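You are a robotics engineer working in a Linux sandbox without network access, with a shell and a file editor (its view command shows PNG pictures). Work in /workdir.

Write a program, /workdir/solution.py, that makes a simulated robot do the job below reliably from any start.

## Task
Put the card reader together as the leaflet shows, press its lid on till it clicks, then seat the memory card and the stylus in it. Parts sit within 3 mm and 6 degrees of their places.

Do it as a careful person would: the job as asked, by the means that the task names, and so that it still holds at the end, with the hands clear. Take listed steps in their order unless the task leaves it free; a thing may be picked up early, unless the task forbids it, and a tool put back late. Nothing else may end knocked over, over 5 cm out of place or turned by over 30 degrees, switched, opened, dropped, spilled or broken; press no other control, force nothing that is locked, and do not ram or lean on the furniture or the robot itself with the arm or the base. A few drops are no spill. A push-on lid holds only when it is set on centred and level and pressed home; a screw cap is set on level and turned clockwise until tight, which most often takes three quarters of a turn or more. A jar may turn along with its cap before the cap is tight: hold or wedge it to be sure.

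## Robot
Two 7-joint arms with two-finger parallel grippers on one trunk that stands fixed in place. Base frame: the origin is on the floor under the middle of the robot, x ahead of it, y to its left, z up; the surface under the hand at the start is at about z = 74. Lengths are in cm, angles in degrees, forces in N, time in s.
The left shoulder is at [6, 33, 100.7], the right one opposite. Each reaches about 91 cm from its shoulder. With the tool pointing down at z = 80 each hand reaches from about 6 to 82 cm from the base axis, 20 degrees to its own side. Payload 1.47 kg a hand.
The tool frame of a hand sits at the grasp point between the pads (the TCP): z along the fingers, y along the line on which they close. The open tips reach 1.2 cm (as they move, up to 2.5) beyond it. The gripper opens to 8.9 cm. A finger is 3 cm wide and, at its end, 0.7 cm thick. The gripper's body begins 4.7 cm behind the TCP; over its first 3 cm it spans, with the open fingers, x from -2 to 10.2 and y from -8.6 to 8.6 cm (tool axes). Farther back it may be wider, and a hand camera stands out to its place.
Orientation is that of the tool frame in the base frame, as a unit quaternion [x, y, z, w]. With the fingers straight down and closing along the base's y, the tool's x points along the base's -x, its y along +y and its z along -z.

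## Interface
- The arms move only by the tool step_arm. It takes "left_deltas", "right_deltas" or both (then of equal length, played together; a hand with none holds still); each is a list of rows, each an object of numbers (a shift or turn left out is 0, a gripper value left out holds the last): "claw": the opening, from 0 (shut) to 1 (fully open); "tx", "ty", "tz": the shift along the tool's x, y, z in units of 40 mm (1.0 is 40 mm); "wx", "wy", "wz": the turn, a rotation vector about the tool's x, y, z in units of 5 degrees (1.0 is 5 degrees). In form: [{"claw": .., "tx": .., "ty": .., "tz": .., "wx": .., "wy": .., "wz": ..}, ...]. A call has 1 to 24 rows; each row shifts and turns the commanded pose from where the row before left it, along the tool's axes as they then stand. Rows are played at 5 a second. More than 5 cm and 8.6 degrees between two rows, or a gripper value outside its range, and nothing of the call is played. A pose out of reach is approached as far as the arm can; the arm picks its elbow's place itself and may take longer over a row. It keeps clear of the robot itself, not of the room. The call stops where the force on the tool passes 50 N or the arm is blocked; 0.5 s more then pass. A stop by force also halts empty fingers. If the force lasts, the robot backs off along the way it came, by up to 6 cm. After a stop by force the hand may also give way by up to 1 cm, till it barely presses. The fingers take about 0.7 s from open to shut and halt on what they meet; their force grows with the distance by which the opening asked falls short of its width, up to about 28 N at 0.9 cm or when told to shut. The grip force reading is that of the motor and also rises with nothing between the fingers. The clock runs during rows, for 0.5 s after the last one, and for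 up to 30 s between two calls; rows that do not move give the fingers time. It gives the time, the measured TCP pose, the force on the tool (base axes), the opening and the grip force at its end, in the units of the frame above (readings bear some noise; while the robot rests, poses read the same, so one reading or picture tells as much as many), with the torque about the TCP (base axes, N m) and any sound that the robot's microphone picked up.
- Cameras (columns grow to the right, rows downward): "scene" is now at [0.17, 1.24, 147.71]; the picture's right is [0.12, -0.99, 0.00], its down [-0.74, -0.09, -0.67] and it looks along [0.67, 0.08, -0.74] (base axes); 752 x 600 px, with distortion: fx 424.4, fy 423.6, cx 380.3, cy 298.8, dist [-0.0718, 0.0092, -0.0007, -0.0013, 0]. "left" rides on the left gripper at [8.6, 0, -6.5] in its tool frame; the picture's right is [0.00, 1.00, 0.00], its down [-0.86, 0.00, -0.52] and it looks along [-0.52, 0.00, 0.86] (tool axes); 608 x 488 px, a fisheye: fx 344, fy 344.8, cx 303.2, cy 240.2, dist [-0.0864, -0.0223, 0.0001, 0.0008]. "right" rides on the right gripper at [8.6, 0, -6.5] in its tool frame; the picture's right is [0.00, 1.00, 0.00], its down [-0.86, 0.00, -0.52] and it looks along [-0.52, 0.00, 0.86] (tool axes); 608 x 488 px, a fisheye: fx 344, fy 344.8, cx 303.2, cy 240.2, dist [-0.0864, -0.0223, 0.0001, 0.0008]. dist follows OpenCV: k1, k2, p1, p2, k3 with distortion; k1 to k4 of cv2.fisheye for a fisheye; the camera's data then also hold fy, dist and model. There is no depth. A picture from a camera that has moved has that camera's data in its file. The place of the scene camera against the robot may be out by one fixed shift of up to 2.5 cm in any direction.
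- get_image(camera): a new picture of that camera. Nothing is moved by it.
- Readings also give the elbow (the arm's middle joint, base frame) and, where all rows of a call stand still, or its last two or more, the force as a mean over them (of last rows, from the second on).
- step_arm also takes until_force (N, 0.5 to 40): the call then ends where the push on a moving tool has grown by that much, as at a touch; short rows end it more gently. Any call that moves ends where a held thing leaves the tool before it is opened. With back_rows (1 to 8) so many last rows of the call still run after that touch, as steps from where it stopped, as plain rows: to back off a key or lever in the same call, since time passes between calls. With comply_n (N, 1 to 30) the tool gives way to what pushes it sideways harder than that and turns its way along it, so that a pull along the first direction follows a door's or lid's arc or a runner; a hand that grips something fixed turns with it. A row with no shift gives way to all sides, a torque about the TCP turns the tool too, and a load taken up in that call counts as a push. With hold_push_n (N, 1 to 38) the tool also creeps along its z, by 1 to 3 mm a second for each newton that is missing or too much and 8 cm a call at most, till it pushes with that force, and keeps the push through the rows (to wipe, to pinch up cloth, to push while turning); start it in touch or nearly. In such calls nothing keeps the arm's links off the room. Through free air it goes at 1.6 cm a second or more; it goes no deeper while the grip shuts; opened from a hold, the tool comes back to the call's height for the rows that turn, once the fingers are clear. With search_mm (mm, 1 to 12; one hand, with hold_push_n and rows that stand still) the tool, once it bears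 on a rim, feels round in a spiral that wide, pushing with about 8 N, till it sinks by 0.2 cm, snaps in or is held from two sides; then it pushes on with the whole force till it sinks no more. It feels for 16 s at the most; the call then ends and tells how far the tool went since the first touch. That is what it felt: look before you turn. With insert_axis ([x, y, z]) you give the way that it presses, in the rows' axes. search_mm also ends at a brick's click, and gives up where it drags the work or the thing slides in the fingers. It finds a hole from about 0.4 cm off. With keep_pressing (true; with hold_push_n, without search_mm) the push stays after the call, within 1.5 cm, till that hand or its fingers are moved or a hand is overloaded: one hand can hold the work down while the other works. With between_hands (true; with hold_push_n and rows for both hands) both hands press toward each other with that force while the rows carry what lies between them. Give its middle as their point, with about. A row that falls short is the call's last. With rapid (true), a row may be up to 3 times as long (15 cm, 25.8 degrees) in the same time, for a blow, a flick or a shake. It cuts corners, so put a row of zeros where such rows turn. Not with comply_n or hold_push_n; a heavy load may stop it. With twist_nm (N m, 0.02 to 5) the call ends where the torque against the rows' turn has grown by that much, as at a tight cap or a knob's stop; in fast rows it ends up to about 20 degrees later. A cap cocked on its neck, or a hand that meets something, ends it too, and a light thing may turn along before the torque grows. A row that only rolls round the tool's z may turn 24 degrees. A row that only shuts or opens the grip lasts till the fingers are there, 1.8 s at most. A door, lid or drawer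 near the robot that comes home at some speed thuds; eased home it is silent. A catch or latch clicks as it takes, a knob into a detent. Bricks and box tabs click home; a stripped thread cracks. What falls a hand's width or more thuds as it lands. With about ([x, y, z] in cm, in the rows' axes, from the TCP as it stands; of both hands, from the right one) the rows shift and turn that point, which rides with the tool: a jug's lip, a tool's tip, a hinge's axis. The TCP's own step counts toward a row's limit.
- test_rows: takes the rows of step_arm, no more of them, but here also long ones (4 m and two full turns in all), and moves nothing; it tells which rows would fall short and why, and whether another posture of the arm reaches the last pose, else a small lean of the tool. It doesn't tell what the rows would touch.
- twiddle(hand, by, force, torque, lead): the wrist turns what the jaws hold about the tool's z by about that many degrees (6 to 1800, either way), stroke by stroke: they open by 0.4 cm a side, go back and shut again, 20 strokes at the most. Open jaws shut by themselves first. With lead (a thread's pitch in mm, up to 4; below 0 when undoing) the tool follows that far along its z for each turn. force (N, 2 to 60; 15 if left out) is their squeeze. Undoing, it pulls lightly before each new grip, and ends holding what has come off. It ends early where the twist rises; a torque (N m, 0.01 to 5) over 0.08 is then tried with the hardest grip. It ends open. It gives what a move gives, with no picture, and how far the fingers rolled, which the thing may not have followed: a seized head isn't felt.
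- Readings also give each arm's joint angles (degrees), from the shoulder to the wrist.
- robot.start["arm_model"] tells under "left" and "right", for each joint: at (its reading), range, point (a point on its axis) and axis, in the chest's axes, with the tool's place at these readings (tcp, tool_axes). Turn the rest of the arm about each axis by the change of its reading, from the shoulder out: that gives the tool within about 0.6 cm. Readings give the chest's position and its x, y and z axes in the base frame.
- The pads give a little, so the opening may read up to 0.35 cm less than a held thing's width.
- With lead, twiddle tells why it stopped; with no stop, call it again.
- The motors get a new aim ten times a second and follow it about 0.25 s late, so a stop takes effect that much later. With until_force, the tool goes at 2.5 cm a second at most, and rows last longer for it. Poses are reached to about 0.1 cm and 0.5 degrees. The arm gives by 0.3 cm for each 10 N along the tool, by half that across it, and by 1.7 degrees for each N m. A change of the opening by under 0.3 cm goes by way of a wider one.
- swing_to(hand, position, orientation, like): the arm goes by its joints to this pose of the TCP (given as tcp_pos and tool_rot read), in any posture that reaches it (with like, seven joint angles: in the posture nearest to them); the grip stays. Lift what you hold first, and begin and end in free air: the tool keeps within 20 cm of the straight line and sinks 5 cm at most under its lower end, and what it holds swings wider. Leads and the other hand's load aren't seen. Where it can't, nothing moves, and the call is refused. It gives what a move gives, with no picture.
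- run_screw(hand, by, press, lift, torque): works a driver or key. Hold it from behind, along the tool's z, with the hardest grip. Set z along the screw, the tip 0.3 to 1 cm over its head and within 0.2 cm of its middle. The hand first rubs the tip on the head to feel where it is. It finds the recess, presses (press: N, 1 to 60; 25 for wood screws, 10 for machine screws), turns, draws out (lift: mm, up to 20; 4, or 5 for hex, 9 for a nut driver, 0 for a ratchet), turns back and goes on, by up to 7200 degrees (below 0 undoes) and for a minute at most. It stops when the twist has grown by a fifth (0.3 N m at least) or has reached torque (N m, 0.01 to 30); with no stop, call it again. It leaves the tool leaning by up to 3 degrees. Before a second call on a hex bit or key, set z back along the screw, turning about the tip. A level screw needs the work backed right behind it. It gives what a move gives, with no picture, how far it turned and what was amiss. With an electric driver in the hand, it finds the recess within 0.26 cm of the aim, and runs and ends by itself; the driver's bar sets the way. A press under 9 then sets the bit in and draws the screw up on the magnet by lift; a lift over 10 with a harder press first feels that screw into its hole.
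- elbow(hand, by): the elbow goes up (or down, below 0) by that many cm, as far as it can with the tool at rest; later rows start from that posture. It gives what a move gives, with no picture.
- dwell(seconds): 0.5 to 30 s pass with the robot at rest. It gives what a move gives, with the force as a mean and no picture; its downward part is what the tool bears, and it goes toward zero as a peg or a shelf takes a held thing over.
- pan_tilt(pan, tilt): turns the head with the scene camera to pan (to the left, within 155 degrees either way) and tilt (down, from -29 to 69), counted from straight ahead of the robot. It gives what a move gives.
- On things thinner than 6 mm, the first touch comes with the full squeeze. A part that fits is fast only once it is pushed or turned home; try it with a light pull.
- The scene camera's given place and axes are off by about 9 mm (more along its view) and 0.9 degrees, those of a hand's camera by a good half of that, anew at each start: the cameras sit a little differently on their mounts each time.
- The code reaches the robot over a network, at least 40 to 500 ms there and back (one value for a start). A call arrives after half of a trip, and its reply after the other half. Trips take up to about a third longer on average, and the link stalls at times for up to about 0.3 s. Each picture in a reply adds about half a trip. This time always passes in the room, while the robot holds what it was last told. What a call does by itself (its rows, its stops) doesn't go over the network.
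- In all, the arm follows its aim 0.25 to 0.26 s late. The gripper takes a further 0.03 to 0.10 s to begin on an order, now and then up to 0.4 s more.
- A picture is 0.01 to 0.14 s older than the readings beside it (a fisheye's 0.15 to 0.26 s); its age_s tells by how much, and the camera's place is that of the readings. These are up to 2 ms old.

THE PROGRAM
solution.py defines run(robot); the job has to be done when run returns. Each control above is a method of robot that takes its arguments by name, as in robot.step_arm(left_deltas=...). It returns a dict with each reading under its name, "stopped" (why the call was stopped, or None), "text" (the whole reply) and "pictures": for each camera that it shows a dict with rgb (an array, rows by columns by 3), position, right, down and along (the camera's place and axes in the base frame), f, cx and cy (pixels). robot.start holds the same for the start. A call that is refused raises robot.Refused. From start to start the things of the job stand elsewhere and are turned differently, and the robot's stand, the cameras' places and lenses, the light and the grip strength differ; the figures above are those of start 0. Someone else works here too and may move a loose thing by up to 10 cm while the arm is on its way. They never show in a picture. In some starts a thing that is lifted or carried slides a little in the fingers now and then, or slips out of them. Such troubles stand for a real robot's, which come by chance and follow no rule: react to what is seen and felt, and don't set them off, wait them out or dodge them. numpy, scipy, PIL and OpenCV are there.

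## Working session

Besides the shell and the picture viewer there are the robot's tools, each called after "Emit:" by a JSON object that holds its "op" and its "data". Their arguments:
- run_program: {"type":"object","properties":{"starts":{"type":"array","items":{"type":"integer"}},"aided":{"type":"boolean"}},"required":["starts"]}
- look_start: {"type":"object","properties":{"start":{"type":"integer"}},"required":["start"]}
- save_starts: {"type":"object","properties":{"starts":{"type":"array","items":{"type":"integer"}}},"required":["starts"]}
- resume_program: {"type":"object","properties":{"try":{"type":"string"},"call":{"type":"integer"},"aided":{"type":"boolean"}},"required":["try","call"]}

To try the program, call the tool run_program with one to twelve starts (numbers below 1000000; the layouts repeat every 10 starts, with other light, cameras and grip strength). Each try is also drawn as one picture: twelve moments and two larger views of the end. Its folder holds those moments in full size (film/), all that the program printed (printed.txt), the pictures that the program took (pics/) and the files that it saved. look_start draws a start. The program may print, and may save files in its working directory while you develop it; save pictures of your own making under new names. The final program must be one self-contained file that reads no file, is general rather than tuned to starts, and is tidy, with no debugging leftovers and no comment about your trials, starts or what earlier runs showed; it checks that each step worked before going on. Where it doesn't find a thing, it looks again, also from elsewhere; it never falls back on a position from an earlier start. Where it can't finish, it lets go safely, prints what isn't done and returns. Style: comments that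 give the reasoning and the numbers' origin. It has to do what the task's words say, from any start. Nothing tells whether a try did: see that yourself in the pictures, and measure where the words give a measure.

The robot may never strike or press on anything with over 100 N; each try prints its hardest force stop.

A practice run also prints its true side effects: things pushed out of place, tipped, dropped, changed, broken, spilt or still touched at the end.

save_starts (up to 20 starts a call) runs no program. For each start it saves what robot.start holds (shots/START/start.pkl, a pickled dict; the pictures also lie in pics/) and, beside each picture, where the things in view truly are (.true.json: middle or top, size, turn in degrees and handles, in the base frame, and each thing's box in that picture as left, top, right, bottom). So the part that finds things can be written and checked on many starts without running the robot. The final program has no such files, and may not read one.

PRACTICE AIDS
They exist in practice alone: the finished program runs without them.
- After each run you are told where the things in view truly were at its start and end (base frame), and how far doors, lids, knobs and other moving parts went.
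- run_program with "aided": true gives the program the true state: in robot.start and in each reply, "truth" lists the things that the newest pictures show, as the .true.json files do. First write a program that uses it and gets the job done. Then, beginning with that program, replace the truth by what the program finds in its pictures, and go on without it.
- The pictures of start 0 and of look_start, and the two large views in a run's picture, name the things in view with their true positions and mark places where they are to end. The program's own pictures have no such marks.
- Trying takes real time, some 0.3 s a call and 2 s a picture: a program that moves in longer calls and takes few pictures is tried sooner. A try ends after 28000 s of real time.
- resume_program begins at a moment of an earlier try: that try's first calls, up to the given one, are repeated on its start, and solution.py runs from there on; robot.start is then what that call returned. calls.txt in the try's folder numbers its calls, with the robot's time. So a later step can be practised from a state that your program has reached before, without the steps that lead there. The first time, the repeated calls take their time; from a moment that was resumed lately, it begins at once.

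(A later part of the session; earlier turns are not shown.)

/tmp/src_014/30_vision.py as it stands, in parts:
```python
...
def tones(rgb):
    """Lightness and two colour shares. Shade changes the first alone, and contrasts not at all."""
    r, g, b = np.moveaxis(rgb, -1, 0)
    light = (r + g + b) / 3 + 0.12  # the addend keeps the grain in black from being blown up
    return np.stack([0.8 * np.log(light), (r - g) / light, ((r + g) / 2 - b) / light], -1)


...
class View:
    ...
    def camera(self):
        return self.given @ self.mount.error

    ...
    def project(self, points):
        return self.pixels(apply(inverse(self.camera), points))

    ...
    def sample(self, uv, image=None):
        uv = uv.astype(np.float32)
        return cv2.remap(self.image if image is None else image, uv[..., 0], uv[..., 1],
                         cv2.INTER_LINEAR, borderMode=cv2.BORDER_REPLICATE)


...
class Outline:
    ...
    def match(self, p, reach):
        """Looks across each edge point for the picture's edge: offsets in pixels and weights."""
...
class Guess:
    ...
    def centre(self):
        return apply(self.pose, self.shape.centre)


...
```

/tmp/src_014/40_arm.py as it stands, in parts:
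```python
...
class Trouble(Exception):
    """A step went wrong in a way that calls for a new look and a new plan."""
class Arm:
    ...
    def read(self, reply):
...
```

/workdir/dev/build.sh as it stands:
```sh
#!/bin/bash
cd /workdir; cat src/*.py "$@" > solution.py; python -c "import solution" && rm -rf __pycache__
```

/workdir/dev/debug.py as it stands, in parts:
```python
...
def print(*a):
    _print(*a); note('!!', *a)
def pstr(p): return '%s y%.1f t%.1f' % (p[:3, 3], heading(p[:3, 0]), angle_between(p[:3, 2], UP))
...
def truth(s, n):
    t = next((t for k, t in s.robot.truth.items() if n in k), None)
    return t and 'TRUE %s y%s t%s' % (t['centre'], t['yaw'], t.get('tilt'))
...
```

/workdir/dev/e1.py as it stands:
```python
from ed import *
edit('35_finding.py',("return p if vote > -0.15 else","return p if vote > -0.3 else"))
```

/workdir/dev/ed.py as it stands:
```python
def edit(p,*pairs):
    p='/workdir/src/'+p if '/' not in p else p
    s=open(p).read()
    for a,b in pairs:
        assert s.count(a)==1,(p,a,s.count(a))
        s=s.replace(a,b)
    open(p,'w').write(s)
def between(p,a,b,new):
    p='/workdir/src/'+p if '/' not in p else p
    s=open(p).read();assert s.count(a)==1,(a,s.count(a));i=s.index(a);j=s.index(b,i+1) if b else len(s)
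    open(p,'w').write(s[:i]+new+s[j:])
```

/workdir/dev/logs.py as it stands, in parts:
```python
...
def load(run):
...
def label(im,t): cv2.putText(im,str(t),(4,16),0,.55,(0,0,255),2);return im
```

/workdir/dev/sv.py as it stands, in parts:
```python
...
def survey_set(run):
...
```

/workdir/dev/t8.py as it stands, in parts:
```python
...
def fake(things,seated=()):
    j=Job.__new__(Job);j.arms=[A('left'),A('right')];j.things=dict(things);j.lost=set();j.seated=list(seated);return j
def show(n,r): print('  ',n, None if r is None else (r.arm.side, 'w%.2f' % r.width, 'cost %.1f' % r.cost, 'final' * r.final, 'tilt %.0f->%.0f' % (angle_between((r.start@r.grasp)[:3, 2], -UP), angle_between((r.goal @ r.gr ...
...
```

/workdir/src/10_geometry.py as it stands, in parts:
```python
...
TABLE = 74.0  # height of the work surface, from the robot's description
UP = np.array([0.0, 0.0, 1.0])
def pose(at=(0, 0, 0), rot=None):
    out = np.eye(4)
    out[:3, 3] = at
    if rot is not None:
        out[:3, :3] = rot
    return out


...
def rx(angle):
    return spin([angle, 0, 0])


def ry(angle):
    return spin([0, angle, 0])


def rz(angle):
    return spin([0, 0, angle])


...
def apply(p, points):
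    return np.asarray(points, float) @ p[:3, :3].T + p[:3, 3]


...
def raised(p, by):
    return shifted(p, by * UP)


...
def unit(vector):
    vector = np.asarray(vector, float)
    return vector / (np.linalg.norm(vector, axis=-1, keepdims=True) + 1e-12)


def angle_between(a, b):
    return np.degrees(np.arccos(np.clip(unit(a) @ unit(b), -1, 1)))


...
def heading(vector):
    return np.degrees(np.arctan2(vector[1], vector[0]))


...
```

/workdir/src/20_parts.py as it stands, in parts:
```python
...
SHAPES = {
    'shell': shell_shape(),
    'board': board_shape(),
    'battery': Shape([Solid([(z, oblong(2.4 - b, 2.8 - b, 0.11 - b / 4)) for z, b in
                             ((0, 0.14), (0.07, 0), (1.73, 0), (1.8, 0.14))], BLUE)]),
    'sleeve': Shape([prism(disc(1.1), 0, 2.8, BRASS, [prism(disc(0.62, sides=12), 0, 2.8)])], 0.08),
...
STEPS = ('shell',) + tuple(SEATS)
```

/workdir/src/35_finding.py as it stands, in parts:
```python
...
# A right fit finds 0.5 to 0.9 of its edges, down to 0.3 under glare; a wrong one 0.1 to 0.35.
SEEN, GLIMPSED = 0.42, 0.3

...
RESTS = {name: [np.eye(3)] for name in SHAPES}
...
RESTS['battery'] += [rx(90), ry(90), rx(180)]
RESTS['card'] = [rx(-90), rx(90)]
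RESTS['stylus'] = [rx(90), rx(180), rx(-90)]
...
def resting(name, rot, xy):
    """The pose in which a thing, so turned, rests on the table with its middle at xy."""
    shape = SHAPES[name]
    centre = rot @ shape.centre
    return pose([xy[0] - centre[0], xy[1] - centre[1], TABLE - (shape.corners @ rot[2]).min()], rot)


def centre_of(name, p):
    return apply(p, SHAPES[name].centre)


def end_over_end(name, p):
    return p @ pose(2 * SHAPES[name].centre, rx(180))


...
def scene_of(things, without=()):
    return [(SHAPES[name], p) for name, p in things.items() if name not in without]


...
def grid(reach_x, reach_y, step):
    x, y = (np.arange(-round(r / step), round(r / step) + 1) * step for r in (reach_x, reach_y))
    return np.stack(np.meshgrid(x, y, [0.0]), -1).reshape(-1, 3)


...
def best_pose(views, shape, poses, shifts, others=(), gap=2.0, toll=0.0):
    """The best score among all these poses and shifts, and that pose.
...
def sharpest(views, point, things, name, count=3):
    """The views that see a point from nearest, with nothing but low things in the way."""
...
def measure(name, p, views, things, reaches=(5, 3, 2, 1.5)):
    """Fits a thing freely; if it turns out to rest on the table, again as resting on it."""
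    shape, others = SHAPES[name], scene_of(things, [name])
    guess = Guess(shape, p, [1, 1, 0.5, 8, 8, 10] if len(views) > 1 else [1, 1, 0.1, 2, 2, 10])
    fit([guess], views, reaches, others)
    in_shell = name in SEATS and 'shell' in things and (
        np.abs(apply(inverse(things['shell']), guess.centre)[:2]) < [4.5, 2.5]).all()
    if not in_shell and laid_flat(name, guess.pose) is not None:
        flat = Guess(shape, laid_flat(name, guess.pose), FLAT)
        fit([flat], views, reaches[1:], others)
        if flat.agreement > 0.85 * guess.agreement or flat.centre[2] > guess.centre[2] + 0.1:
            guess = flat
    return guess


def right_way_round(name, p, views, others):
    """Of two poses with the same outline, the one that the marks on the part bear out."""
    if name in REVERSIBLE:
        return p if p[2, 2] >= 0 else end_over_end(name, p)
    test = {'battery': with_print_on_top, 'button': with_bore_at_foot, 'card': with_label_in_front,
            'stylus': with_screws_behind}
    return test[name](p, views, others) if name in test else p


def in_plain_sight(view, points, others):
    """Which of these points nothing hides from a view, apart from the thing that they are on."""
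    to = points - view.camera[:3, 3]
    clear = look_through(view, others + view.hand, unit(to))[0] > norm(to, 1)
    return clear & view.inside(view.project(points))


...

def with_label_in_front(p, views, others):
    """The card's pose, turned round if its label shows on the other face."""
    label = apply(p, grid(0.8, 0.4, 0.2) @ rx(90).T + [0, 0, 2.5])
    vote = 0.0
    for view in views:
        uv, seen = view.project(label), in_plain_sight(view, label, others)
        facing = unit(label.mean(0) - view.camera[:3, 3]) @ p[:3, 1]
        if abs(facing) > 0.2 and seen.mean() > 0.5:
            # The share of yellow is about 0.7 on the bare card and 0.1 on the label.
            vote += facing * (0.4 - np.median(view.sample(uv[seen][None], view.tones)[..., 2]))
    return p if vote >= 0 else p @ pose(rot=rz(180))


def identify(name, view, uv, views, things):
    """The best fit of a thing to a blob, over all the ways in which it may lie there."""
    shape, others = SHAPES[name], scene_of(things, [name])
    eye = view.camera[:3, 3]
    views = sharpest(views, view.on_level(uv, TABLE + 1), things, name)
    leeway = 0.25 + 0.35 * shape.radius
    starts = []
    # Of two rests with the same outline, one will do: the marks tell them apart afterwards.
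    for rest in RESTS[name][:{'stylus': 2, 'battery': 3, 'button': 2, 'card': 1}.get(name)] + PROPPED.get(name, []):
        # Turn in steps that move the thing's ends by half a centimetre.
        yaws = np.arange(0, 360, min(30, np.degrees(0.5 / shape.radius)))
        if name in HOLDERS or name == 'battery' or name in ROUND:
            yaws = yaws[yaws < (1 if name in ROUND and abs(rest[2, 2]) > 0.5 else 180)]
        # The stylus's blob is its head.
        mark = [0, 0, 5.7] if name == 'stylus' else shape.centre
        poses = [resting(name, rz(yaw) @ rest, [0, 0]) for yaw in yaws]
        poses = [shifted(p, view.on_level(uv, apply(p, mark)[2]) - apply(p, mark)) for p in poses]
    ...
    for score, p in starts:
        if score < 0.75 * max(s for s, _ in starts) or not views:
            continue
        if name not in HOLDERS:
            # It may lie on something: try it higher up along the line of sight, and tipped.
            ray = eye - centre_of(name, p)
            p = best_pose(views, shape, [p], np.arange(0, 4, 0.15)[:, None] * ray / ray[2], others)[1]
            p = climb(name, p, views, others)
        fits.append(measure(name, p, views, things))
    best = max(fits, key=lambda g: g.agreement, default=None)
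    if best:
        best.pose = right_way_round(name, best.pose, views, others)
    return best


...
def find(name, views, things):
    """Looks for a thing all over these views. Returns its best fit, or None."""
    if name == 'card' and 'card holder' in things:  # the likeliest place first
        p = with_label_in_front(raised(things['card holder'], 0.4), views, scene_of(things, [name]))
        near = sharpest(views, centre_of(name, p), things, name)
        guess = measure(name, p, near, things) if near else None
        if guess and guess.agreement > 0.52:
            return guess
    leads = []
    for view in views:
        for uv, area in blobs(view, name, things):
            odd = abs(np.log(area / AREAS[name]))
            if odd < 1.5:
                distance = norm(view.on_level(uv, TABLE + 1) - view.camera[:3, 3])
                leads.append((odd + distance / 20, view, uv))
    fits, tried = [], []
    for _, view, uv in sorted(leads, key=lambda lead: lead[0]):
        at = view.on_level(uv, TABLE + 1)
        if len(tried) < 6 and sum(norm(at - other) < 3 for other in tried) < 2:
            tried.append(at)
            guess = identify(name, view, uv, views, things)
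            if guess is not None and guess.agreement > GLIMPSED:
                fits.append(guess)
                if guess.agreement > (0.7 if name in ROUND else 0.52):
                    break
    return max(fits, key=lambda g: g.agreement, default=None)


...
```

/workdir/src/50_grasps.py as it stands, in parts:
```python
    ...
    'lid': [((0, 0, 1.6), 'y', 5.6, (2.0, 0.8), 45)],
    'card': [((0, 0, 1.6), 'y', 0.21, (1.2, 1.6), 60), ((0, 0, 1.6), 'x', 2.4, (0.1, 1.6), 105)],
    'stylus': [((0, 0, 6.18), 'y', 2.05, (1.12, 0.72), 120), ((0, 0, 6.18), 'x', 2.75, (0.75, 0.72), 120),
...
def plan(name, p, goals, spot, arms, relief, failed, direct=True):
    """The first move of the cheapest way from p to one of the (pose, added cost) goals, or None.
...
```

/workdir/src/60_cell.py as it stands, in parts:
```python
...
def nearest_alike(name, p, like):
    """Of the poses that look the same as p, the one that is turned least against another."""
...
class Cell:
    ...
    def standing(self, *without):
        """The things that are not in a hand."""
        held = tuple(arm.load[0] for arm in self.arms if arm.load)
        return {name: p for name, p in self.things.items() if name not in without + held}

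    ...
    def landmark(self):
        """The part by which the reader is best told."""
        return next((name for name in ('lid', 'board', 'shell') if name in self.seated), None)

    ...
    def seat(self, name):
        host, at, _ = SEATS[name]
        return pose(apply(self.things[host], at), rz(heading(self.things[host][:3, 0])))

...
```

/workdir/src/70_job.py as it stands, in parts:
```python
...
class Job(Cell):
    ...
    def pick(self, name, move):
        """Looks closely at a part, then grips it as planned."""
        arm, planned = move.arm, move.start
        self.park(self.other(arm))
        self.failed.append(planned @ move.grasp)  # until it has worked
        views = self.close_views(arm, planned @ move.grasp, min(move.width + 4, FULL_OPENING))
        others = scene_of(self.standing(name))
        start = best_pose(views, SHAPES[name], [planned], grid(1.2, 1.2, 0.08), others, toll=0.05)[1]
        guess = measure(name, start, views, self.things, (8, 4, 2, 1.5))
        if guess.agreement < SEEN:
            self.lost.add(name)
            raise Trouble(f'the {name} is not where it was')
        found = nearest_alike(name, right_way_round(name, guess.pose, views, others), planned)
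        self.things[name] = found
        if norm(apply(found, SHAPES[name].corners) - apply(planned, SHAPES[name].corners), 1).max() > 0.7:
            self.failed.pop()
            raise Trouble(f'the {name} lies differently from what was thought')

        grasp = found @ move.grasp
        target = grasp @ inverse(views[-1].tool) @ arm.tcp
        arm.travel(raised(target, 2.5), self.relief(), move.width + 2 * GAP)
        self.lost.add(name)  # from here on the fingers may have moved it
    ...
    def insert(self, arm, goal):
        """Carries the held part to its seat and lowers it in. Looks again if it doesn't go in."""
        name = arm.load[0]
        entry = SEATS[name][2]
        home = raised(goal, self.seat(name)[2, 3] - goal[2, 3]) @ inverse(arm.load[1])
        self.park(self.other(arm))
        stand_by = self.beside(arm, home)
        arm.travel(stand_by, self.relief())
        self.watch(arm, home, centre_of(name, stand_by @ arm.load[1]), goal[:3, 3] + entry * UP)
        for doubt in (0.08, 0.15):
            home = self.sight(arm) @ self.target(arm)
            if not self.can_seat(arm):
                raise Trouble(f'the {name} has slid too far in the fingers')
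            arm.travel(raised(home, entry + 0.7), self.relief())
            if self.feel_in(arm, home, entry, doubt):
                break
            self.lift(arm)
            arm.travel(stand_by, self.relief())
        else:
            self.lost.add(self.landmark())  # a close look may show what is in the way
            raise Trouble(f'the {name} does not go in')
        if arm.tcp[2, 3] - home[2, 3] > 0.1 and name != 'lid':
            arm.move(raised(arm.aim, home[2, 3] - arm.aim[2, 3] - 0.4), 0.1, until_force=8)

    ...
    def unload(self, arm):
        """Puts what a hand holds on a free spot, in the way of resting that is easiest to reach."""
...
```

View /tmp/a.png

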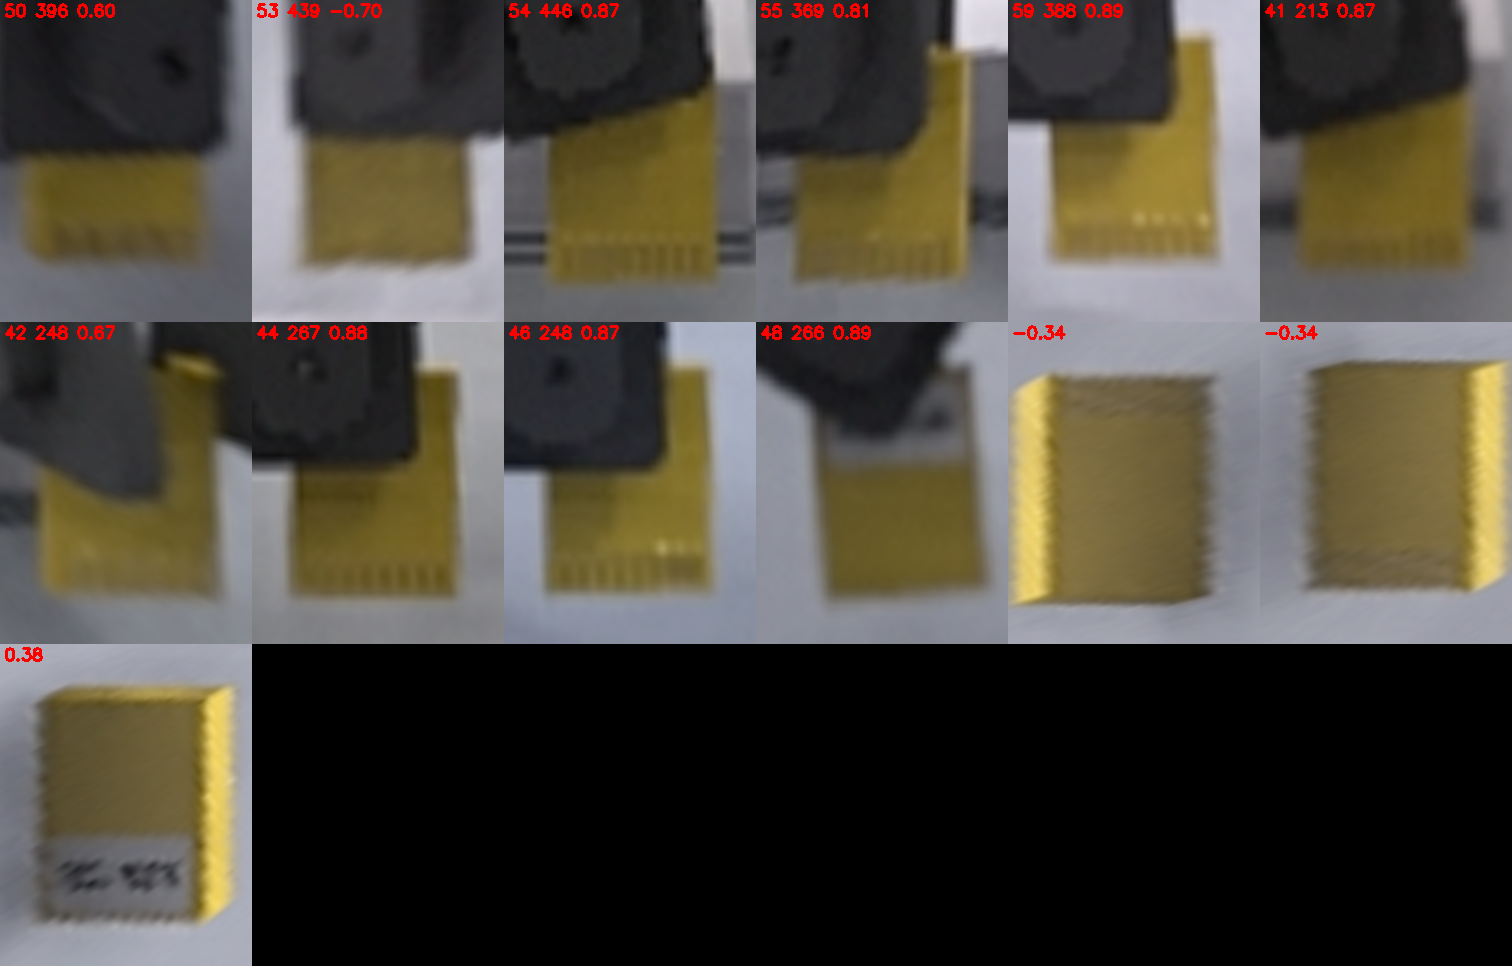

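```bash
cd /workdir; grep -v '^\[2[0-9]\]    ' runs/014_start8/notes.txt | cut -c1-190 | awk '/advance card/{f=1} f' | head -40; ls runs/014_start8; cat dev/stats.py; cat dev/sv.py; cat dev/ed.py
```

```text
[251] == advance card lost set() t 664
[251] plan card ('right', 'w0.21', 'cost 7.0', 'final', 'tilt 32->30', 'goal [42.46 -0.7  74.92] y-1.6 t0.0') cpu 2
[260] picked card [71.89 -8.2  74.41] y89.3 t9.0 w 0.19 vs plan mm[-0.  -0.1 -0.4] deg[ 0.  0. -0.]
[261]  beside [-6.63  0.23 -4.5 ] cpu 0.3
[265]  watcher [ 3.99 14.2  11.78] tool y [-0.03 -1.   -0.  ] twist -113 66
[267]   fit sight card 0.81/142 lid 0.80/989
[267]  sight held mm[-3.  -0.  -0.1] deg[ 0.  5. -0.] reader mm[1.2 0.1 0. ] deg[-0.  -0.   0.1] home [42.6  -0.65 80.25]
[269]    stop {'until_force': 3.0} [42.55 -0.86 82.33] F [-0.2, 0.6, 0.6] w 0.19 stopped in row 8 (right hand): touch
[271]    stop {'until_force': 3.0} [42.63 -0.57 80.31] F [0.2, -0.2, -0.7] w 0.19 stopped in row 4 (right hand): touch
[271]  inserted at [42.63 -0.57 80.31]
[276]   fit inspect card 0.87/240 lid 0.82/787
[276] inspect card False [  0.14   0.08   2.55 179.39] lost set() seated ['shell', 'board', 'battery', 'sleeve', 'button', 'pipe', 'lid']
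[276] == advance card lost set() t 726
[276] plan card ('left', 'w0.21', 'cost 4.7', 'final', 'tilt 3->0', 'goal [42.56 -0.59 74.9 ] y-1.8 t0.0') cpu 2
[278]     swing_to right [-28.2, -3.1, -0.6, 119.6, 0.0, 63.2, -86.8]
[287] picked card [42.57 -0.52 74.97] y179.1 t1.0 w 0.19 vs plan mm[-0.  -0.  -0.2] deg[-0.  0. -0.]
[288]  beside [-7.    0.22 -0.6 ] cpu 0.2
[292]  watcher [  3.49 -14.18  11.64] tool y [-0.03 -1.    0.  ] twist 54 -65
[294]   fit sight card 0.91/157 lid 0.82/818
[294]  sight held mm[-1.6  0.1  0.3] deg[0. 0. 0.] reader mm[-0.9  1.4  0. ] deg[ 0.   0.  -0.6] home [43.57 -0.56 79.57]
[296]    stop {'until_force': 3.0} [43.68 -0.54 80.77] F [-0.4, -0.6, -1.0] w 0.19 stopped in row 19 (left hand): touch
[297]    stop {'until_force': 8} [43.57 -0.56 79.6 ] F [-0.6, -0.2, -0.5] w 0.19 stopped in row 16 (left hand): touch
[297]  inserted at [43.57 -0.56 79.6 ]
[302]   fit inspect card 0.92/267 lid 0.83/921
[302] inspect card True [ 0.07 -0.    0.64  0.6 ] lost set() seated ['shell', 'board', 'battery', 'sleeve', 'button', 'pipe', 'lid']
[302] == advance stylus lost set() t 822
[302] plan stylus ('left', 'w2.75', 'cost 10.3', 'final', 'tilt 52->30', 'goal [47.05 -0.34 74.26] y-2.7 t0.0') cpu 8
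[312] picked stylus [ 67.23 -17.65  74.23] y-165.6 t77.0 w 2.82 vs plan mm[-0.3 -0.6 -0.2] deg[-0.  0. -0.]
[313]  beside [ 4.57 -0.28 -4.07] cpu 0.3
[316]  watcher [ 10.02 -13.03  10.79] tool y [ 1.   -0.05 -0.  ] twist 74 -56
[318]   fit sight stylus 0.66/393 lid 0.83/736
[318]  sight held mm[ 1.3 -0.5 -1.7] deg[ 0.3 -0.8 -0.3] reader mm[ 0.2 -0.7 -0. ] deg[-0.  -0.   0.2] home [47.22  2.2  82.41]
[321]    stop {'until_force': 3.0} [47.22  2.18 82.43] F [-1.2, 0.2, 0.2] w 2.82 stopped in row 12 (left hand): touch
[321]  inserted at [47.22  2.18 82.43]
[326]   fit inspect stylus 0.76/369 lid 0.84/895
[326] inspect stylus True [0.07 0.03 0.28 1.39] lost set() seated ['shell', 'board', 'battery', 'sleeve', 'button', 'pipe', 'lid', 'card']
[329] !! The card reader is put together.
calls.txt
film
film.png
log.pkl
notes.txt
pics
printed.txt
solution.py
import sys,glob,re
for pat in sys.argv[1:]:
  for d in sorted(glob.glob(f'/workdir/runs/{pat}*')):
    try: L=open(d+'/notes.txt').read().split('\n')
    except OSError: continue
    out=[];cur=None;s=''
    for l in L:
        m=re.search(r'fit sight (\w+)',l)
        if m:
            if cur!=m[1]:
                if cur: out.append(cur+':'+s+'?')
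                cur=m[1];s=''
            s+='S'
        elif cur and "stop {'until_force': 3" in l: s+='t'
        elif cur and "stop {'until_force': 8" in l: s+='p'
        elif cur and 'search_mm' in l: s+='@'
        elif cur and 'inserted at' in l:
            if s not in('St','S'): out.append(cur+':'+s)
            cur=None
        elif '!!' in l and 'put together' not in l:
            if cur: out.append(cur+':'+s+'?');cur=None
            t=l.split('!!')[1].strip();out.append('['+(t.split(':')[0]+' DROP' if 'left the' in t else t[:60])+']')
        elif re.search(r'inspect \w+ False',l): out.append('<'+l.split('] ')[1][8:60]+'>')
    print(d.split('/')[-1],' '.join(out))
from logs import *
def survey_set(run):
    V,C=load(run);keys=sorted(V)
    nxt=next(V[k] for k in keys if 'shell' in V[k].things)
    M={}
    for k in keys:
        if k>=nxt.n and V[k].side not in M: M[V[k].side]=V[k].mount
    views=[V[k] for k in keys if k<nxt.n]
    for v in views: v.mount=M.get(v.side,v.mount)
    T={}
    for v in views: T.update(v.truth)
    return views,dict(nxt.things),T
def edit(p,*pairs):
    p='/workdir/src/'+p if '/' not in p else p
    s=open(p).read()
    for a,b in pairs:
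        assert s.count(a)==1,(p,a,s.count(a))
        s=s.replace(a,b)
    open(p,'w').write(s)
def between(p,a,b,new):
    p='/workdir/src/'+p if '/' not in p else p
    s=open(p).read();assert s.count(a)==1,(a,s.count(a));i=s.index(a);j=s.index(b,i+1) if b else len(s)
    open(p,'w').write(s[:i]+new+s[j:])
```

```bash
cd /workdir/dev; cp -r ../src /tmp/src_015; python - <<'E'
from ed import *
edit('35_finding.py',
("RESTS['card'] = [rx(-90), rx(90)]","RESTS['card'] = [rx(-90), ry(90), rx(90), ry(-90)]"),
("SEEN, GLIMPSED = 0.42, 0.3","SURE, SEEN, GLIMPSED = 0.6, 0.42, 0.3"),
("""            guess = flat
    return guess
""","""            guess = flat
    sunk = TABLE - apply(guess.pose, shape.corners)[:, 2].min()
    guess.agreement *= np.clip(1.3 - sunk, 0, 1)  # by more than 3 mm, that can't be so
    return guess


def measure_with_marks(name, p, views, things, reaches=(5, 3, 2, 1.5)):
    \"\"\"Measures a thing and puts it the right way round.\"\"\"
    guess = measure(name, p, views, things, reaches)
    p = right_way_round(name, guess.pose, views, scene_of(things, [name]))
    if name == 'card' and not np.allclose(p, guess.pose):  # the label's edges are part of its fit
        return measure(name, p, views, things, reaches)
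    guess.pose = p
    return guess
"""),
("""{'stylus': 2, 'battery': 3, 'button': 2, 'card': 1}.get(name)]""","""{'stylus': 2, 'battery': 3, 'button': 2, 'card': 2}.get(name)]"""),
("""        fits.append(measure(name, p, views, things))
    best = max(fits, key=lambda g: g.agreement, default=None)
    if best:
        best.pose = right_way_round(name, best.pose, views, others)
    return best
""","""        fits.append(measure_with_marks(name, p, views, things))
    return max(fits, key=lambda g: g.agreement, default=None)
"""),
("""        p = with_label_in_front(raised(things['card holder'], 0.4), views, scene_of(things, [name]))
        near = sharpest(views, centre_of(name, p), things, name)
        guess = measure(name, p, near, things) if near else None
        if guess and guess.agreement > 0.52:
""","""        p = with_label_in_front(raised(things['card holder'], 0.4), views, scene_of(things, [name]))
        near = sharpest(views, centre_of(name, p), things, name)
        guess = measure(name, p, near, things) if near else None
        if guess and guess.agreement > 0.52:
"""),
)
between('35_finding.py','def with_label_in_front','def identify','''def with_label_in_front(p, views, others):
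    """The card's pose, turned so that its label is at the top in front and its contacts at the foot behind."""
    x, z = np.meshgrid(np.linspace(-0.85, 0.85, 35), np.linspace(0.25, 0.6, 4))

    def merit(q):
        total = 0.0
        for view in views:
            facing = unit(view.camera[:3, 3] - centre_of('card', q)) @ q[:3, 1]
            ends = [apply(q, np.stack([x, np.full_like(x, 0.1 * np.sign(facing)), h], -1))
                    for h in (z, 3.2 - z)]
            seen = [in_plain_sight(view, end[:, ::4].reshape(-1, 3), others).mean() for end in ends]
            foot, top = (view.sample(view.project(end)) for end in ends)
            if facing < -0.2 and seen[1] > 0.9:
                # The share of yellow is about 0.7 on the bare card and 0.1 on the label.
                total -= facing * (0.4 - np.median(tones(top)[..., 2]))
            elif facing > 0.5 and min(seen) > 0.9:
                stripes = [np.diff(tones(end)[..., 0], axis=1).std() for end in (foot, top)]
                total += facing * 0.1 * np.clip(np.log(stripes[0] / stripes[1]), -1, 1)
        return total

    # Where the pictures tell nothing, it stays as it was, or at least the same end up.
    turns = [p, p @ pose(rot=rz(180))]
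    turns += [end_over_end('card', q) for q in turns]
    return turns[np.argmax([merit(q) + bonus for q, bonus in zip(turns, (0.03, 0.02, 0, 0))])]


''')
edit('50_grasps.py',("'card': [((0, 0, 1.6), 'y', 0.21, (1.2, 1.6), 60)","'card': [((0, 0, 1.6), 'y', 0.21, (1.2, 1.6), 180)"))
edit('70_job.py',
("""        guess = measure(name, start, views, self.things, (8, 4, 2, 1.5))
        if guess.agreement < SEEN:
            self.lost.add(name)
            raise Trouble(f'the {name} is not where it was')
        found = nearest_alike(name, right_way_round(name, guess.pose, views, others), planned)
""","""        guess = measure_with_marks(name, start, views, self.things, (8, 4, 2, 1.5))
        if guess.agreement < SURE:
            anew = find(name, views, self.standing(*self.lost))
            guess = anew if anew and anew.agreement > guess.agreement + 0.1 else guess
        if guess.agreement < SEEN:
            self.lost.add(name)
            raise Trouble(f'the {name} is not where it was')
        found = nearest_alike(name, guess.pose, planned)
"""),
("""            self.lost.add(self.landmark())  # a close look may show what is in the way
""","""            self.unload(arm)  # it may be held otherwise than it seemed
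            self.lost.add(self.landmark())  # or a close look may show what is in the way
"""))
E
cd ..; cat > dev/t30.py <<'E'
# card orientation at pick, against the truth
from logs import *
for run in sys.argv[1].split(','):
    V,C=load(run);L=open(f'runs/{run}/notes.txt').read().split('\n');keys=sorted(V)
    import re
    for l in L:
        m=re.match(r'\[(\d+)\] (picked card|!! card: the card lies diff)',l)
        if not m: continue
        ks=[k for k in keys if k<=int(m[1])][-3:];views=[V[k] for k in ks];th=dict(views[-1].things);p=th['card'];T=views[-1].truth.get('card')
        others=scene_of(th,['card']);t0=time.time()
        start=best_pose(views,SHAPES['card'],[p],grid(1.2,1.2,.08),others,toll=.05)[1]
        out=[]
        for q in (start,start@pose(rot=rz(180))):
            g=measure_with_marks('card',q,views,th,(8,4,2,1.5));a=g.agreement
            if a<SURE:
                h=find('card',views,th);g=h if h and h.agreement>a+.1 else g
            out.append('%.2f>%.2f y%.0f t%.0f %s'%(a,g.agreement,heading(g.pose[:3,0]),angle_between(g.pose[:3,2],UP),g.centre.round(1)))
        print(run,ks[-1],'was y%.0f'%heading(p[:3,0]),out,T and (T['centre'],T['yaw'],T.get('tilt')),'%.0fs'%(time.time()-t0),flush=True)
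E
export OMP_NUM_THREADS=1; python dev/t30.py 015_start0,015_start3,015_start4,015_start5,015_start9,014_start1,014_start2,014_start4,014_start6,014_start8 > /tmp/o1 2>&1 & python dev/t30.py 015_start7 > /tmp/o2 2>&1; wait; cat /tmp/o1 /tmp/o2
```

```text
015_start0 387 was y-89 ['0.87>0.87 y-89 t1 [ 72.  -13.4  76. ]', '0.88>0.88 y-89 t1 [ 72.  -13.4  76. ]'] ([72.0, -13.5, 76.0], -90.0, 0) 1s
015_start3 431 was y-90 ['0.94>0.94 y-90 t0 [67.   1.6 76. ]', '0.93>0.93 y-90 t0 [67.   1.6 76. ]'] ([67.0, 1.5, 76.0], -90.0, 0) 1s
015_start4 436 was y-89 ['0.89>0.89 y-90 t0 [ 72.  -13.3  76. ]', '0.89>0.89 y-90 t0 [ 72.  -13.3  76. ]'] ([72.0, -13.5, 76.0], -90.0, 0) 1s
015_start5 348 was y90 ['0.89>0.89 y-91 t1 [ 72.  -23.5  76. ]', '0.89>0.89 y-91 t1 [ 72.  -23.5  76. ]'] ([72.0, -23.5, 76.0], -90.0, 0) 1s
015_start5 359 was y-91 ['0.92>0.92 y-90 t0 [ 72.  -23.5  76. ]', '0.92>0.92 y-90 t0 [ 72.  -23.5  76. ]'] ([72.0, -23.5, 76.0], -90.0, 0) 1s
015_start9 379 was y-89 ['0.91>0.91 y-90 t1 [67.  -8.5 75.9]', '0.91>0.91 y-90 t1 [67.  -8.5 75.9]'] ([67.0, -8.5, 76.0], -90.0, 0) 1s
014_start1 205 was y-89 ['0.90>0.90 y-90 t0 [71.9 -3.4 75.9]', '0.90>0.90 y-90 t0 [71.9 -3.4 75.9]'] ([72.0, -3.5, 76.0], -90.0, 0) 1s
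014_start2 239 was y-89 ['0.98>0.98 y-89 t1 [77.1 -8.5 75.9]', '0.98>0.98 y-89 t1 [77.1 -8.5 75.9]'] ([77.0, -8.5, 76.0], -90.0, 0) 1s
014_start4 256 was y-89 ['0.95>0.95 y-90 t1 [ 72.  -13.3  75.8]', '0.95>0.95 y-90 t1 [ 72.  -13.3  75.8]'] ([72.0, -13.5, 76.0], -90.0, 0) 1s
014_start6 239 was y-90 ['0.85>0.85 y-90 t1 [ 67.  -18.4  75.9]', '0.87>0.87 y90 t0 [ 67.  -18.4  75.9]'] ([67.0, -18.5, 76.0], -90.0, 0) 1s
014_start8 256 was y91 ['0.83>0.83 y89 t9 [72.1 -8.3 76. ]', '0.83>0.83 y-91 t9 [72.1 -8.3 76. ]'] ([72.2, -8.5, 76.0], -90.0, 8) 1s
014_start8 283 was y179 ['0.83>0.83 y179 t1 [42.5 -0.5 76.6]', '0.83>0.83 y179 t1 [42.5 -0.5 76.6]'] ([42.6, -0.5, 76.6], 179.0, 0) 1s
015_start7 336 was y-89 ['0.95>0.95 y-90 t1 [ 72.  -13.5  76. ]', '0.95>0.95 y-90 t1 [ 72.  -13.5  76. ]'] ([72.0, -13.5, 76.0], -90.0, 0) 1s
015_start7 363 was y139 ['0.25>0.90 y-123 t90 [60.1 -4.2 75.2]', '0.25>0.90 y-123 t90 [60.1 -4.2 75.2]'] ([60.1, -4.3, 75.2], 139.0, 90) 10s
015_start7 374 was y-40 ['0.29>0.90 y51 t90 [60.1 -4.3 75.2]', '0.29>0.90 y51 t90 [60.1 -4.3 75.2]'] ([60.1, -4.3, 75.2], 139.0, 90) 6s
015_start7 385 was y140 ['0.32>0.91 y29 t90 [60.1 -4.2 75.2]', '0.32>0.91 y29 t90 [60.1 -4.2 75.2]'] ([60.1, -4.3, 75.2], 139.0, 90) 6s
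015_start7 413 was y1 ['0.61>0.61 y-179 t7 [44.8  1.4 77.2]', '0.57>0.80 y179 t54 [44.8  1.4 77.7]'] ([44.6, 1.4, 77.6], -180.0, 54) 10s
015_start7 424 was y-179 ['0.56>0.78 y-176 t37 [44.   1.5 77.5]', '0.58>0.78 y-176 t37 [44.   1.5 77.5]'] ([44.6, 1.4, 77.6], -180.0, 54) 24s
015_start7 452 was y-1 ['0.70>0.70 y-0 t18 [45.3  1.6 77.6]', '0.78>0.78 y-0 t24 [45.4  1.6 77.6]'] ([44.9, 1.5, 77.7], -1.0, 63) 1s
015_start7 462 was y-0 ['0.81>0.81 y-0 t27 [45.4  1.5 77.4]', '0.81>0.81 y-0 t27 [45.4  1.5 77.4]'] ([44.9, 1.5, 77.7], -1.0, 63) 1s
```

```bash
cd /workdir; cat > dev/t31.py <<'E'
from sv import *
for run in sys.argv[1].split(','):
    views,things,T=survey_set(run);name='card';th={n:things[n] for n in things if n not in('card','sleeve','stylus','shell')}
    p0=raised(th['card holder'],.4);oth=scene_of(th)
    a=[heading(with_label_in_front(q,views,oth)[:3,0]) for q in (p0,p0@pose(rot=rz(180)))]
    g=find('card',views,th)
    b=[heading(with_label_in_front(q,views,oth)[:3,0]) for q in (g.pose,g.pose@pose(rot=rz(180)))]
    near=sharpest(views,g.centre,th,name)
    c=[heading(with_label_in_front(q,near,oth)[:3,0]) for q in (g.pose,g.pose@pose(rot=rz(180)))]
    print(run,np.round(a),'find %.2f'%g.agreement,pstr(g.pose),'all',np.round(b),'near',np.round(c),T['card']['yaw'],T['card'].get('tilt'),'logged %.0f'%heading(things['card'][:3,0]),flush=True)
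E
export OMP_NUM_THREADS=1; python dev/t31.py 015_start0,015_start3,015_start4,015_start5,015_start9,015_start7 > /tmp/o1 2>&1 & python dev/t31.py 014_start1,014_start2,014_start4,014_start5,014_start6,014_start8 > /tmp/o2 2>&1; wait; cat /tmp/o1 /tmp/o2; cat dev/t8.py | head -30
```

```text
015_start0 [-90. -90.] find 0.94 [ 71.978 -13.364  74.401] yaw -90.19 tilt 1.04 all [-90. -90.] near [-90. -90.] -90.0 0 logged -90
015_start3 [-90. -90.] find 0.82 [66.973  1.637 74.374] yaw -90.14 tilt 1.10 all [-90. -90.] near [-90. -90.] -90.0 0 logged -90
015_start4 [-90. -90.] find 0.93 [ 71.875 -13.479  74.361] yaw -90.51 tilt 1.15 all [-91. -91.] near [-91. -91.] -90.0 0 logged -91
015_start5 [ 90. -90.] find 0.80 [ 71.944 -23.503  74.404] yaw 90.01 tilt 1.97 all [ 90. -90.] near [ 90. -90.] -90.0 0 logged 90
015_start9 [-90. -90.] find 0.88 [66.975 -8.437 74.389] yaw -89.49 tilt 0.44 all [-89. -89.] near [-89. -89.] -90.0 0 logged -89
015_start7 [-90. -90.] find 0.95 [ 71.993 -13.354  74.372] yaw -90.07 tilt 0.91 all [-90. -90.] near [-90. -90.] -90.0 0 logged -90
014_start1 [-90. -90.] find 0.92 [71.844 -3.365 74.387] yaw -89.07 tilt 1.97 all [-89. -89.] near [-89. -89.] -90.0 0 logged -89
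014_start2 [-90. -90.] find 0.76 [77.055 -8.37  74.325] yaw -89.14 tilt 1.82 all [-89. -89.] near [-89. -89.] -90.0 0 logged -89
014_start4 [-90. -90.] find 0.90 [ 71.892 -13.475  74.35 ] yaw -90.51 tilt 1.25 all [-91. -91.] near [-91. -91.] -90.0 0 logged -90
014_start5 [ 90. -90.] find 0.72 [ 71.938 -23.508  74.355] yaw 90.52 tilt 1.62 all [ 91. -89.] near [ 91. -89.] -90.0 0 logged -90
014_start6 [-90. -90.] find 0.94 [ 66.927 -18.457  74.363] yaw -89.68 tilt 0.45 all [-90. -90.] near [-90. -90.] -90.0 0 logged -90
014_start8 [-90. -90.] find 0.68 [71.94  -8.367 74.643] yaw -90.00 tilt 0.38 all [-90. -90.] near [-90. -90.] -90.0 8 logged -90
from tools import *
class A:
    def __init__(s,side): s.side=side;s.sign=1 if side=='left' else -1;s.shoulder=np.array([6,33*s.sign,100.7]);s.load=None
def fake(things,seated=()):
    j=Job.__new__(Job);j.arms=[A('left'),A('right')];j.things=dict(things);j.lost=set();j.seated=list(seated);return j
def show(n,r): print('  ',n, None if r is None else (r.arm.side, 'w%.2f' % r.width, 'cost %.1f' % r.cost, 'final' * r.final, 'tilt %.0f->%.0f' % (angle_between((r.start@r.grasp)[:3, 2], -UP), angle_between((r.goal @ r.grasp)[:3, 2], -UP)), 'grasp',r.grasp[:3,3].round(2),'tool x,y at goal',(r.goal@r.grasp)[:2,0].round(1),(r.goal@r.grasp)[:2,1].round(1)))
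if __name__=='__main__':
  for s in map(int,sys.argv[1].split(',')):
    j=fake(pickle.load(open(f'dev/things{s}.pkl','rb')));print('==',s)
    for n in STEPS:
        for k in range(5):
            t0=time.time()
            d,near=(j.neighbours(n)+[(np.inf,None)])[0]
            m=None if n=='shell' and d<.1 else j.plan(n);w=n
            if m is None and d<6: w=near;m=j.plan(near,False)
            show(n+('' if w==n else ' aside '+w),m)
            if m is None: break
            j.things[w]=m.goal
            if w==n and m.final: break
        if n!='shell': j.things[n]=j.seat(n)
        j.seated.append(n)
```

```bash
cd /workdir; cat > dev/t27.py <<'E'
from t8 import *
# dropped cards
rng=np.random.default_rng(int(sys.argv[1]))
th=pickle.load(open('dev/things7.pkl','rb'));j=fake(th);j.failed=[]
j.things['shell']=pose([46,0,74]);j.seated=['shell']
for n in STEPS[1:7]: j.things[n]=j.seat(n);j.seated.append(n)
R=RESTS['card']+[np.eye(3),rx(180)]
for k in range(12):
    j.things['card']=resting('card',rz(rng.uniform(0,360))@R[k%6],[rng.uniform(38,64),rng.choice([-1,1])*rng.uniform(8,20)]);print(k%6,pstr(j.things['card']))
    for i in range(4):
        t0=time.time();m=j.plan('card');show('card %.0fs'%(time.time()-t0),m)
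        if m is None or m.final: break
        j.things['card']=m.goal;print('      rest',m.goal[2,:3].round(1))
    if m: print('      goal z',m.goal[2,3]-j.seat('card')[2,3],'pinch',m.pinch)
E
export OMP_NUM_THREADS=1; python dev/t27.py 0 > /tmp/o1 2>&1 & python dev/t27.py 1 > /tmp/o2 2>&1; wait; cut -c1-170 /tmp/o1 /tmp/o2
```

```text
0 [43.801 -7.155 74.105] yaw -130.69 tilt 90.00
   card 11s ('right', 'w2.40', 'cost 15.1', 'final', 'tilt 65->25', 'grasp', array([-0.  , -2.48,  4.46]), 'tool x,y at goal', array([-0. , -0.9]), array([-1.,  0.]))
      goal z 1.2999999999999972 pinch True
1 [ 61.115 -13.803  75.2  ] yaw -67.22 tilt 90.00
   card 10s ('right', 'w0.21', 'cost 8.7', 'final', 'tilt 45->45', 'grasp', array([-2.96,  0.  ,  4.  ]), 'tool x,y at goal', array([-0.7,  0. ]), array([0., 1.]))
      goal z 1.2999999999999972 pinch False
2 [53.721 17.585 74.11 ] yaw -97.38 tilt 90.00
   card 9s ('right', 'w2.40', 'cost 23.1', '', 'tilt 0->0', 'grasp', array([0.  , 2.57, 1.6 ]), 'tool x,y at goal', array([0.5, 0.9]), array([ 0.9, -0.5]))
      rest [0. 1. 0.]
   card 9s ('left', 'w2.40', 'cost 13.7', 'final', 'tilt 65->25', 'grasp', array([-0.  ,  2.48,  4.46]), 'tool x,y at goal', array([-0. ,  0.9]), array([1., 0.]))
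      goal z 0.0 pinch True
3 [61.892  8.433 75.2  ] yaw 0.99 tilt 90.00
   card 10s ('right', 'w0.21', 'cost 8.4', 'final', 'tilt 45->45', 'grasp', array([2.02, 0.  , 4.18]), 'tool x,y at goal', array([0.7, 0. ]), array([ 0., -1.]))
      goal z 1.2999999999999972 pinch False
4 [ 42.57  -14.498  74.   ] yaw -97.32 tilt 0.00
   card 2s ('left', 'w0.21', 'cost 3.9', 'final', 'tilt 0->0', 'grasp', array([0.  , 0.  , 4.65]), 'tool x,y at goal', array([1., 0.]), array([ 0., -1.]))
      goal z 0.0 pinch False
5 [48.992  8.341 77.2  ] yaw 107.90 tilt 180.00
   card 10s ('left', 'w0.21', 'cost 13.9', '', 'tilt 45->45', 'grasp', array([ 1.99,  0.  , -1.52]), 'tool x,y at goal', array([0.4, 0.6]), array([ 0.9, -0.5]))
      rest [1. 0. 0.]
   card 2s ('left', 'w0.21', 'cost 7.6', 'final', 'tilt 60->30', 'grasp', array([1.64, 0.  , 5.24]), 'tool x,y at goal', array([0.9, 0. ]), array([ 0., -1.]))
      goal z 0.0 pinch False
0 [56.562 14.248 74.105] yaw 44.74 tilt 90.00
   card 11s ('right', 'w2.40', 'cost 24.3', '', 'tilt 0->0', 'grasp', array([-0.  , -2.57,  1.6 ]), 'tool x,y at goal', array([ 1., -0.]), array([-0., -1.]))
      rest [ 0. -1.  0.]
   card 9s ('right', 'w2.40', 'cost 14.9', 'final', 'tilt 65->25', 'grasp', array([-0.  , -2.48,  4.46]), 'tool x,y at goal', array([-0. , -0.9]), array([-1.,  0.]))
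      goal z 1.2999999999999972 pinch True
1 [65.117 18.7   75.2  ] yaw 138.12 tilt 90.00
   card 8s ('left', 'w0.21', 'cost 11.5', '', 'tilt 15->15', 'grasp', array([-2.4 ,  0.  ,  0.96]), 'tool x,y at goal', array([ 0.8, -0.5]), array([-0.5, -0.9]))
      rest [-1.  0.  0.]
   card 8s ('right', 'w0.21', 'cost 8.0', 'final', 'tilt 45->45', 'grasp', array([-2.14,  0.  ,  4.31]), 'tool x,y at goal', array([-0.7,  0. ]), array([0., 1.]))
      goal z 1.2999999999999972 pinch False
2 [56.383 12.037 74.11 ] yaw -113.20 tilt 90.00
   card 7s ('right', 'w2.40', 'cost 22.9', '', 'tilt 0->0', 'grasp', array([0.  , 2.57, 1.6 ]), 'tool x,y at goal', array([0.5, 0.9]), array([ 0.9, -0.5]))
      rest [0. 1. 0.]
   card 8s ('left', 'w2.40', 'cost 13.7', 'final', 'tilt 65->25', 'grasp', array([-0.  ,  2.48,  4.46]), 'tool x,y at goal', array([-0. ,  0.9]), array([1., 0.]))
      goal z 0.0 pinch True
3 [57.814 15.507 75.2  ] yaw 48.63 tilt 90.00
   card 2s ('left', 'w0.21', 'cost 7.8', 'final', 'tilt 45->45', 'grasp', array([2.3, 0. , 3.9]), 'tool x,y at goal', array([0.7, 0. ]), array([ 0., -1.]))
      goal z 1.2999999999999972 pinch False
4 [50.629 19.208 74.   ] yaw 111.69 tilt 0.00
   card 2s ('right', 'w0.21', 'cost 4.1', 'final', 'tilt 0->0', 'grasp', array([0.  , 0.  , 4.65]), 'tool x,y at goal', array([-1.,  0.]), array([0., 1.]))
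      goal z 0.0 pinch False
5 [52.862 11.864 77.2  ] yaw 128.81 tilt 180.00
   card 8s ('left', 'w0.21', 'cost 14.4', '', 'tilt 30->60', 'grasp', array([-1.98,  0.  , -1.02]), 'tool x,y at goal', array([-0.3, -0.4]), array([-0.9,  0.5]))
      rest [-1.  0.  0.]
   card 7s ('left', 'w0.21', 'cost 8.1', 'final', 'tilt 45->45', 'grasp', array([-2.14,  0.  ,  4.31]), 'tool x,y at goal', array([-0.7,  0. ]), array([0., 1.]))
      goal z 1.2999999999999972 pinch False
0 [ 62.593 -17.788  74.105] yaw -175.74 tilt 90.00
   card 2s None
1 [ 49.61  -19.414  75.2  ] yaw 112.26 tilt 90.00
   card 10s ('right', 'w0.21', 'cost 8.1', 'final', 'tilt 45->45', 'grasp', array([-2.14,  0.  ,  4.31]), 'tool x,y at goal', array([-0.7,  0. ]), array([0., 1.]))
      goal z 1.2999999999999972 pinch False
2 [ 51.425 -18.389  74.11 ] yaw 147.31 tilt 90.00
   card 10s ('left', 'w2.40', 'cost 13.6', 'final', 'tilt 65->25', 'grasp', array([-0.  ,  2.48,  4.46]), 'tool x,y at goal', array([-0. ,  0.9]), array([1., 0.]))
      goal z 0.0 pinch True
3 [ 45.019 -17.843  75.2  ] yaw -166.27 tilt 90.00
   card 9s ('left', 'w0.21', 'cost 10.6', '', 'tilt 0->0', 'grasp', array([2.47, 0.  , 1.6 ]), 'tool x,y at goal', array([-1.,  0.]), array([0., 1.]))
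      rest [1. 0. 0.]
   card 2s ('left', 'w0.21', 'cost 7.4', 'final', 'tilt 60->30', 'grasp', array([1.64, 0.  , 5.24]), 'tool x,y at goal', array([0.9, 0. ]), array([ 0., -1.]))
      goal z 0.0 pinch False
4 [49.789 12.837 74.   ] yaw 109.15 tilt 0.00
   card 2s ('right', 'w0.21', 'cost 3.9', 'final', 'tilt 0->0', 'grasp', array([0.  , 0.  , 4.65]), 'tool x,y at goal', array([-1.,  0.]), array([0., 1.]))
      goal z 0.0 pinch False
5 [ 44.823 -17.005  77.2  ] yaw 73.24 tilt 180.00
   card 10s ('left', 'w0.21', 'cost 13.7', '', 'tilt 60->30', 'grasp', array([2.23, 0.  , 0.31]), 'tool x,y at goal', array([0.7, 0.4]), array([ 0.5, -0.9]))
      rest [1. 0. 0.]
   card 2s ('left', 'w0.21', 'cost 7.4', 'final', 'tilt 60->30', 'grasp', array([1.64, 0.  , 5.24]), 'tool x,y at goal', array([0.9, 0. ]), array([ 0., -1.]))
      goal z 0.0 pinch False
0 [ 52.186 -19.236  74.105] yaw 100.95 tilt 90.00
   card 10s ('left', 'w2.40', 'cost 24.5', '', 'tilt 0->0', 'grasp', array([-0.  , -2.57,  1.6 ]), 'tool x,y at goal', array([ 0.5, -0.9]), array([-0.9, -0.5]))
      rest [ 0. -1.  0.]
   card 10s ('right', 'w2.40', 'cost 15.1', 'final', 'tilt 65->25', 'grasp', array([-0.  , -2.48,  4.46]), 'tool x,y at goal', array([-0. , -0.9]), array([-1.,  0.]))
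      goal z 1.2999999999999972 pinch True
1 [52.327 12.902 75.2  ] yaw -99.08 tilt 90.00
   card 10s ('left', 'w0.21', 'cost 8.1', 'final', 'tilt 45->45', 'grasp', array([-2.14,  0.  ,  4.31]), 'tool x,y at goal', array([-0.7,  0. ]), array([0., 1.]))
      goal z 1.2999999999999972 pinch False
2 [61.864 -8.539 74.11 ] yaw 57.83 tilt 90.00
   card 9s ('right', 'w2.40', 'cost 23.4', '', 'tilt 20->20', 'grasp', array([0.  , 2.93, 2.16]), 'tool x,y at goal', array([ 0.9, -0. ]), array([-0., -1.]))
      rest [-0.  1.  0.]
   card 8s ('left', 'w2.40', 'cost 13.5', 'final', 'tilt 65->25', 'grasp', array([-0.  ,  2.48,  4.46]), 'tool x,y at goal', array([-0. ,  0.9]), array([1., 0.]))
      goal z 0.0 pinch True
3 [57.053 14.234 75.2  ] yaw -135.54 tilt 90.00
   card 9s ('left', 'w0.21', 'cost 8.4', 'final', 'tilt 45->45', 'grasp', array([2.84, 0.  , 3.87]), 'tool x,y at goal', array([0.7, 0. ]), array([ 0., -1.]))
      goal z 1.2999999999999972 pinch False
4 [39.031 13.514 74.   ] yaw -29.77 tilt 0.00
   card 2s ('right', 'w0.21', 'cost 3.9', 'final', 'tilt 0->0', 'grasp', array([0.  , 0.  , 4.65]), 'tool x,y at goal', array([-1.,  0.]), array([0., 1.]))
      goal z 0.0 pinch False
5 [54.675 18.229 77.2  ] yaw 22.45 tilt 180.00
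   card 9s ('left', 'w0.21', 'cost 13.9', '', 'tilt 30->60', 'grasp', array([ 1.98,  0.  , -1.02]), 'tool x,y at goal', array([0.3, 0.4]), array([ 0.9, -0.5]))
      rest [1. 0. 0.]
   card 2s ('left', 'w0.21', 'cost 7.6', 'final', 'tilt 60->30', 'grasp', array([1.64, 0.  , 5.24]), 'tool x,y at goal', array([0.9, 0. ]), array([ 0., -1.]))
      goal z 0.0 pinch False
```

```bash
cd /workdir; cat > dev/cfg.py <<'E'
SEED, CHANCE, WINDOW = 2, 1.0, (2, 8)
DROPS = {'card': 2}
E
dev/build.sh dev/debug.py dev/inject.py dev/cfg.py
```

```text
(no output)
```

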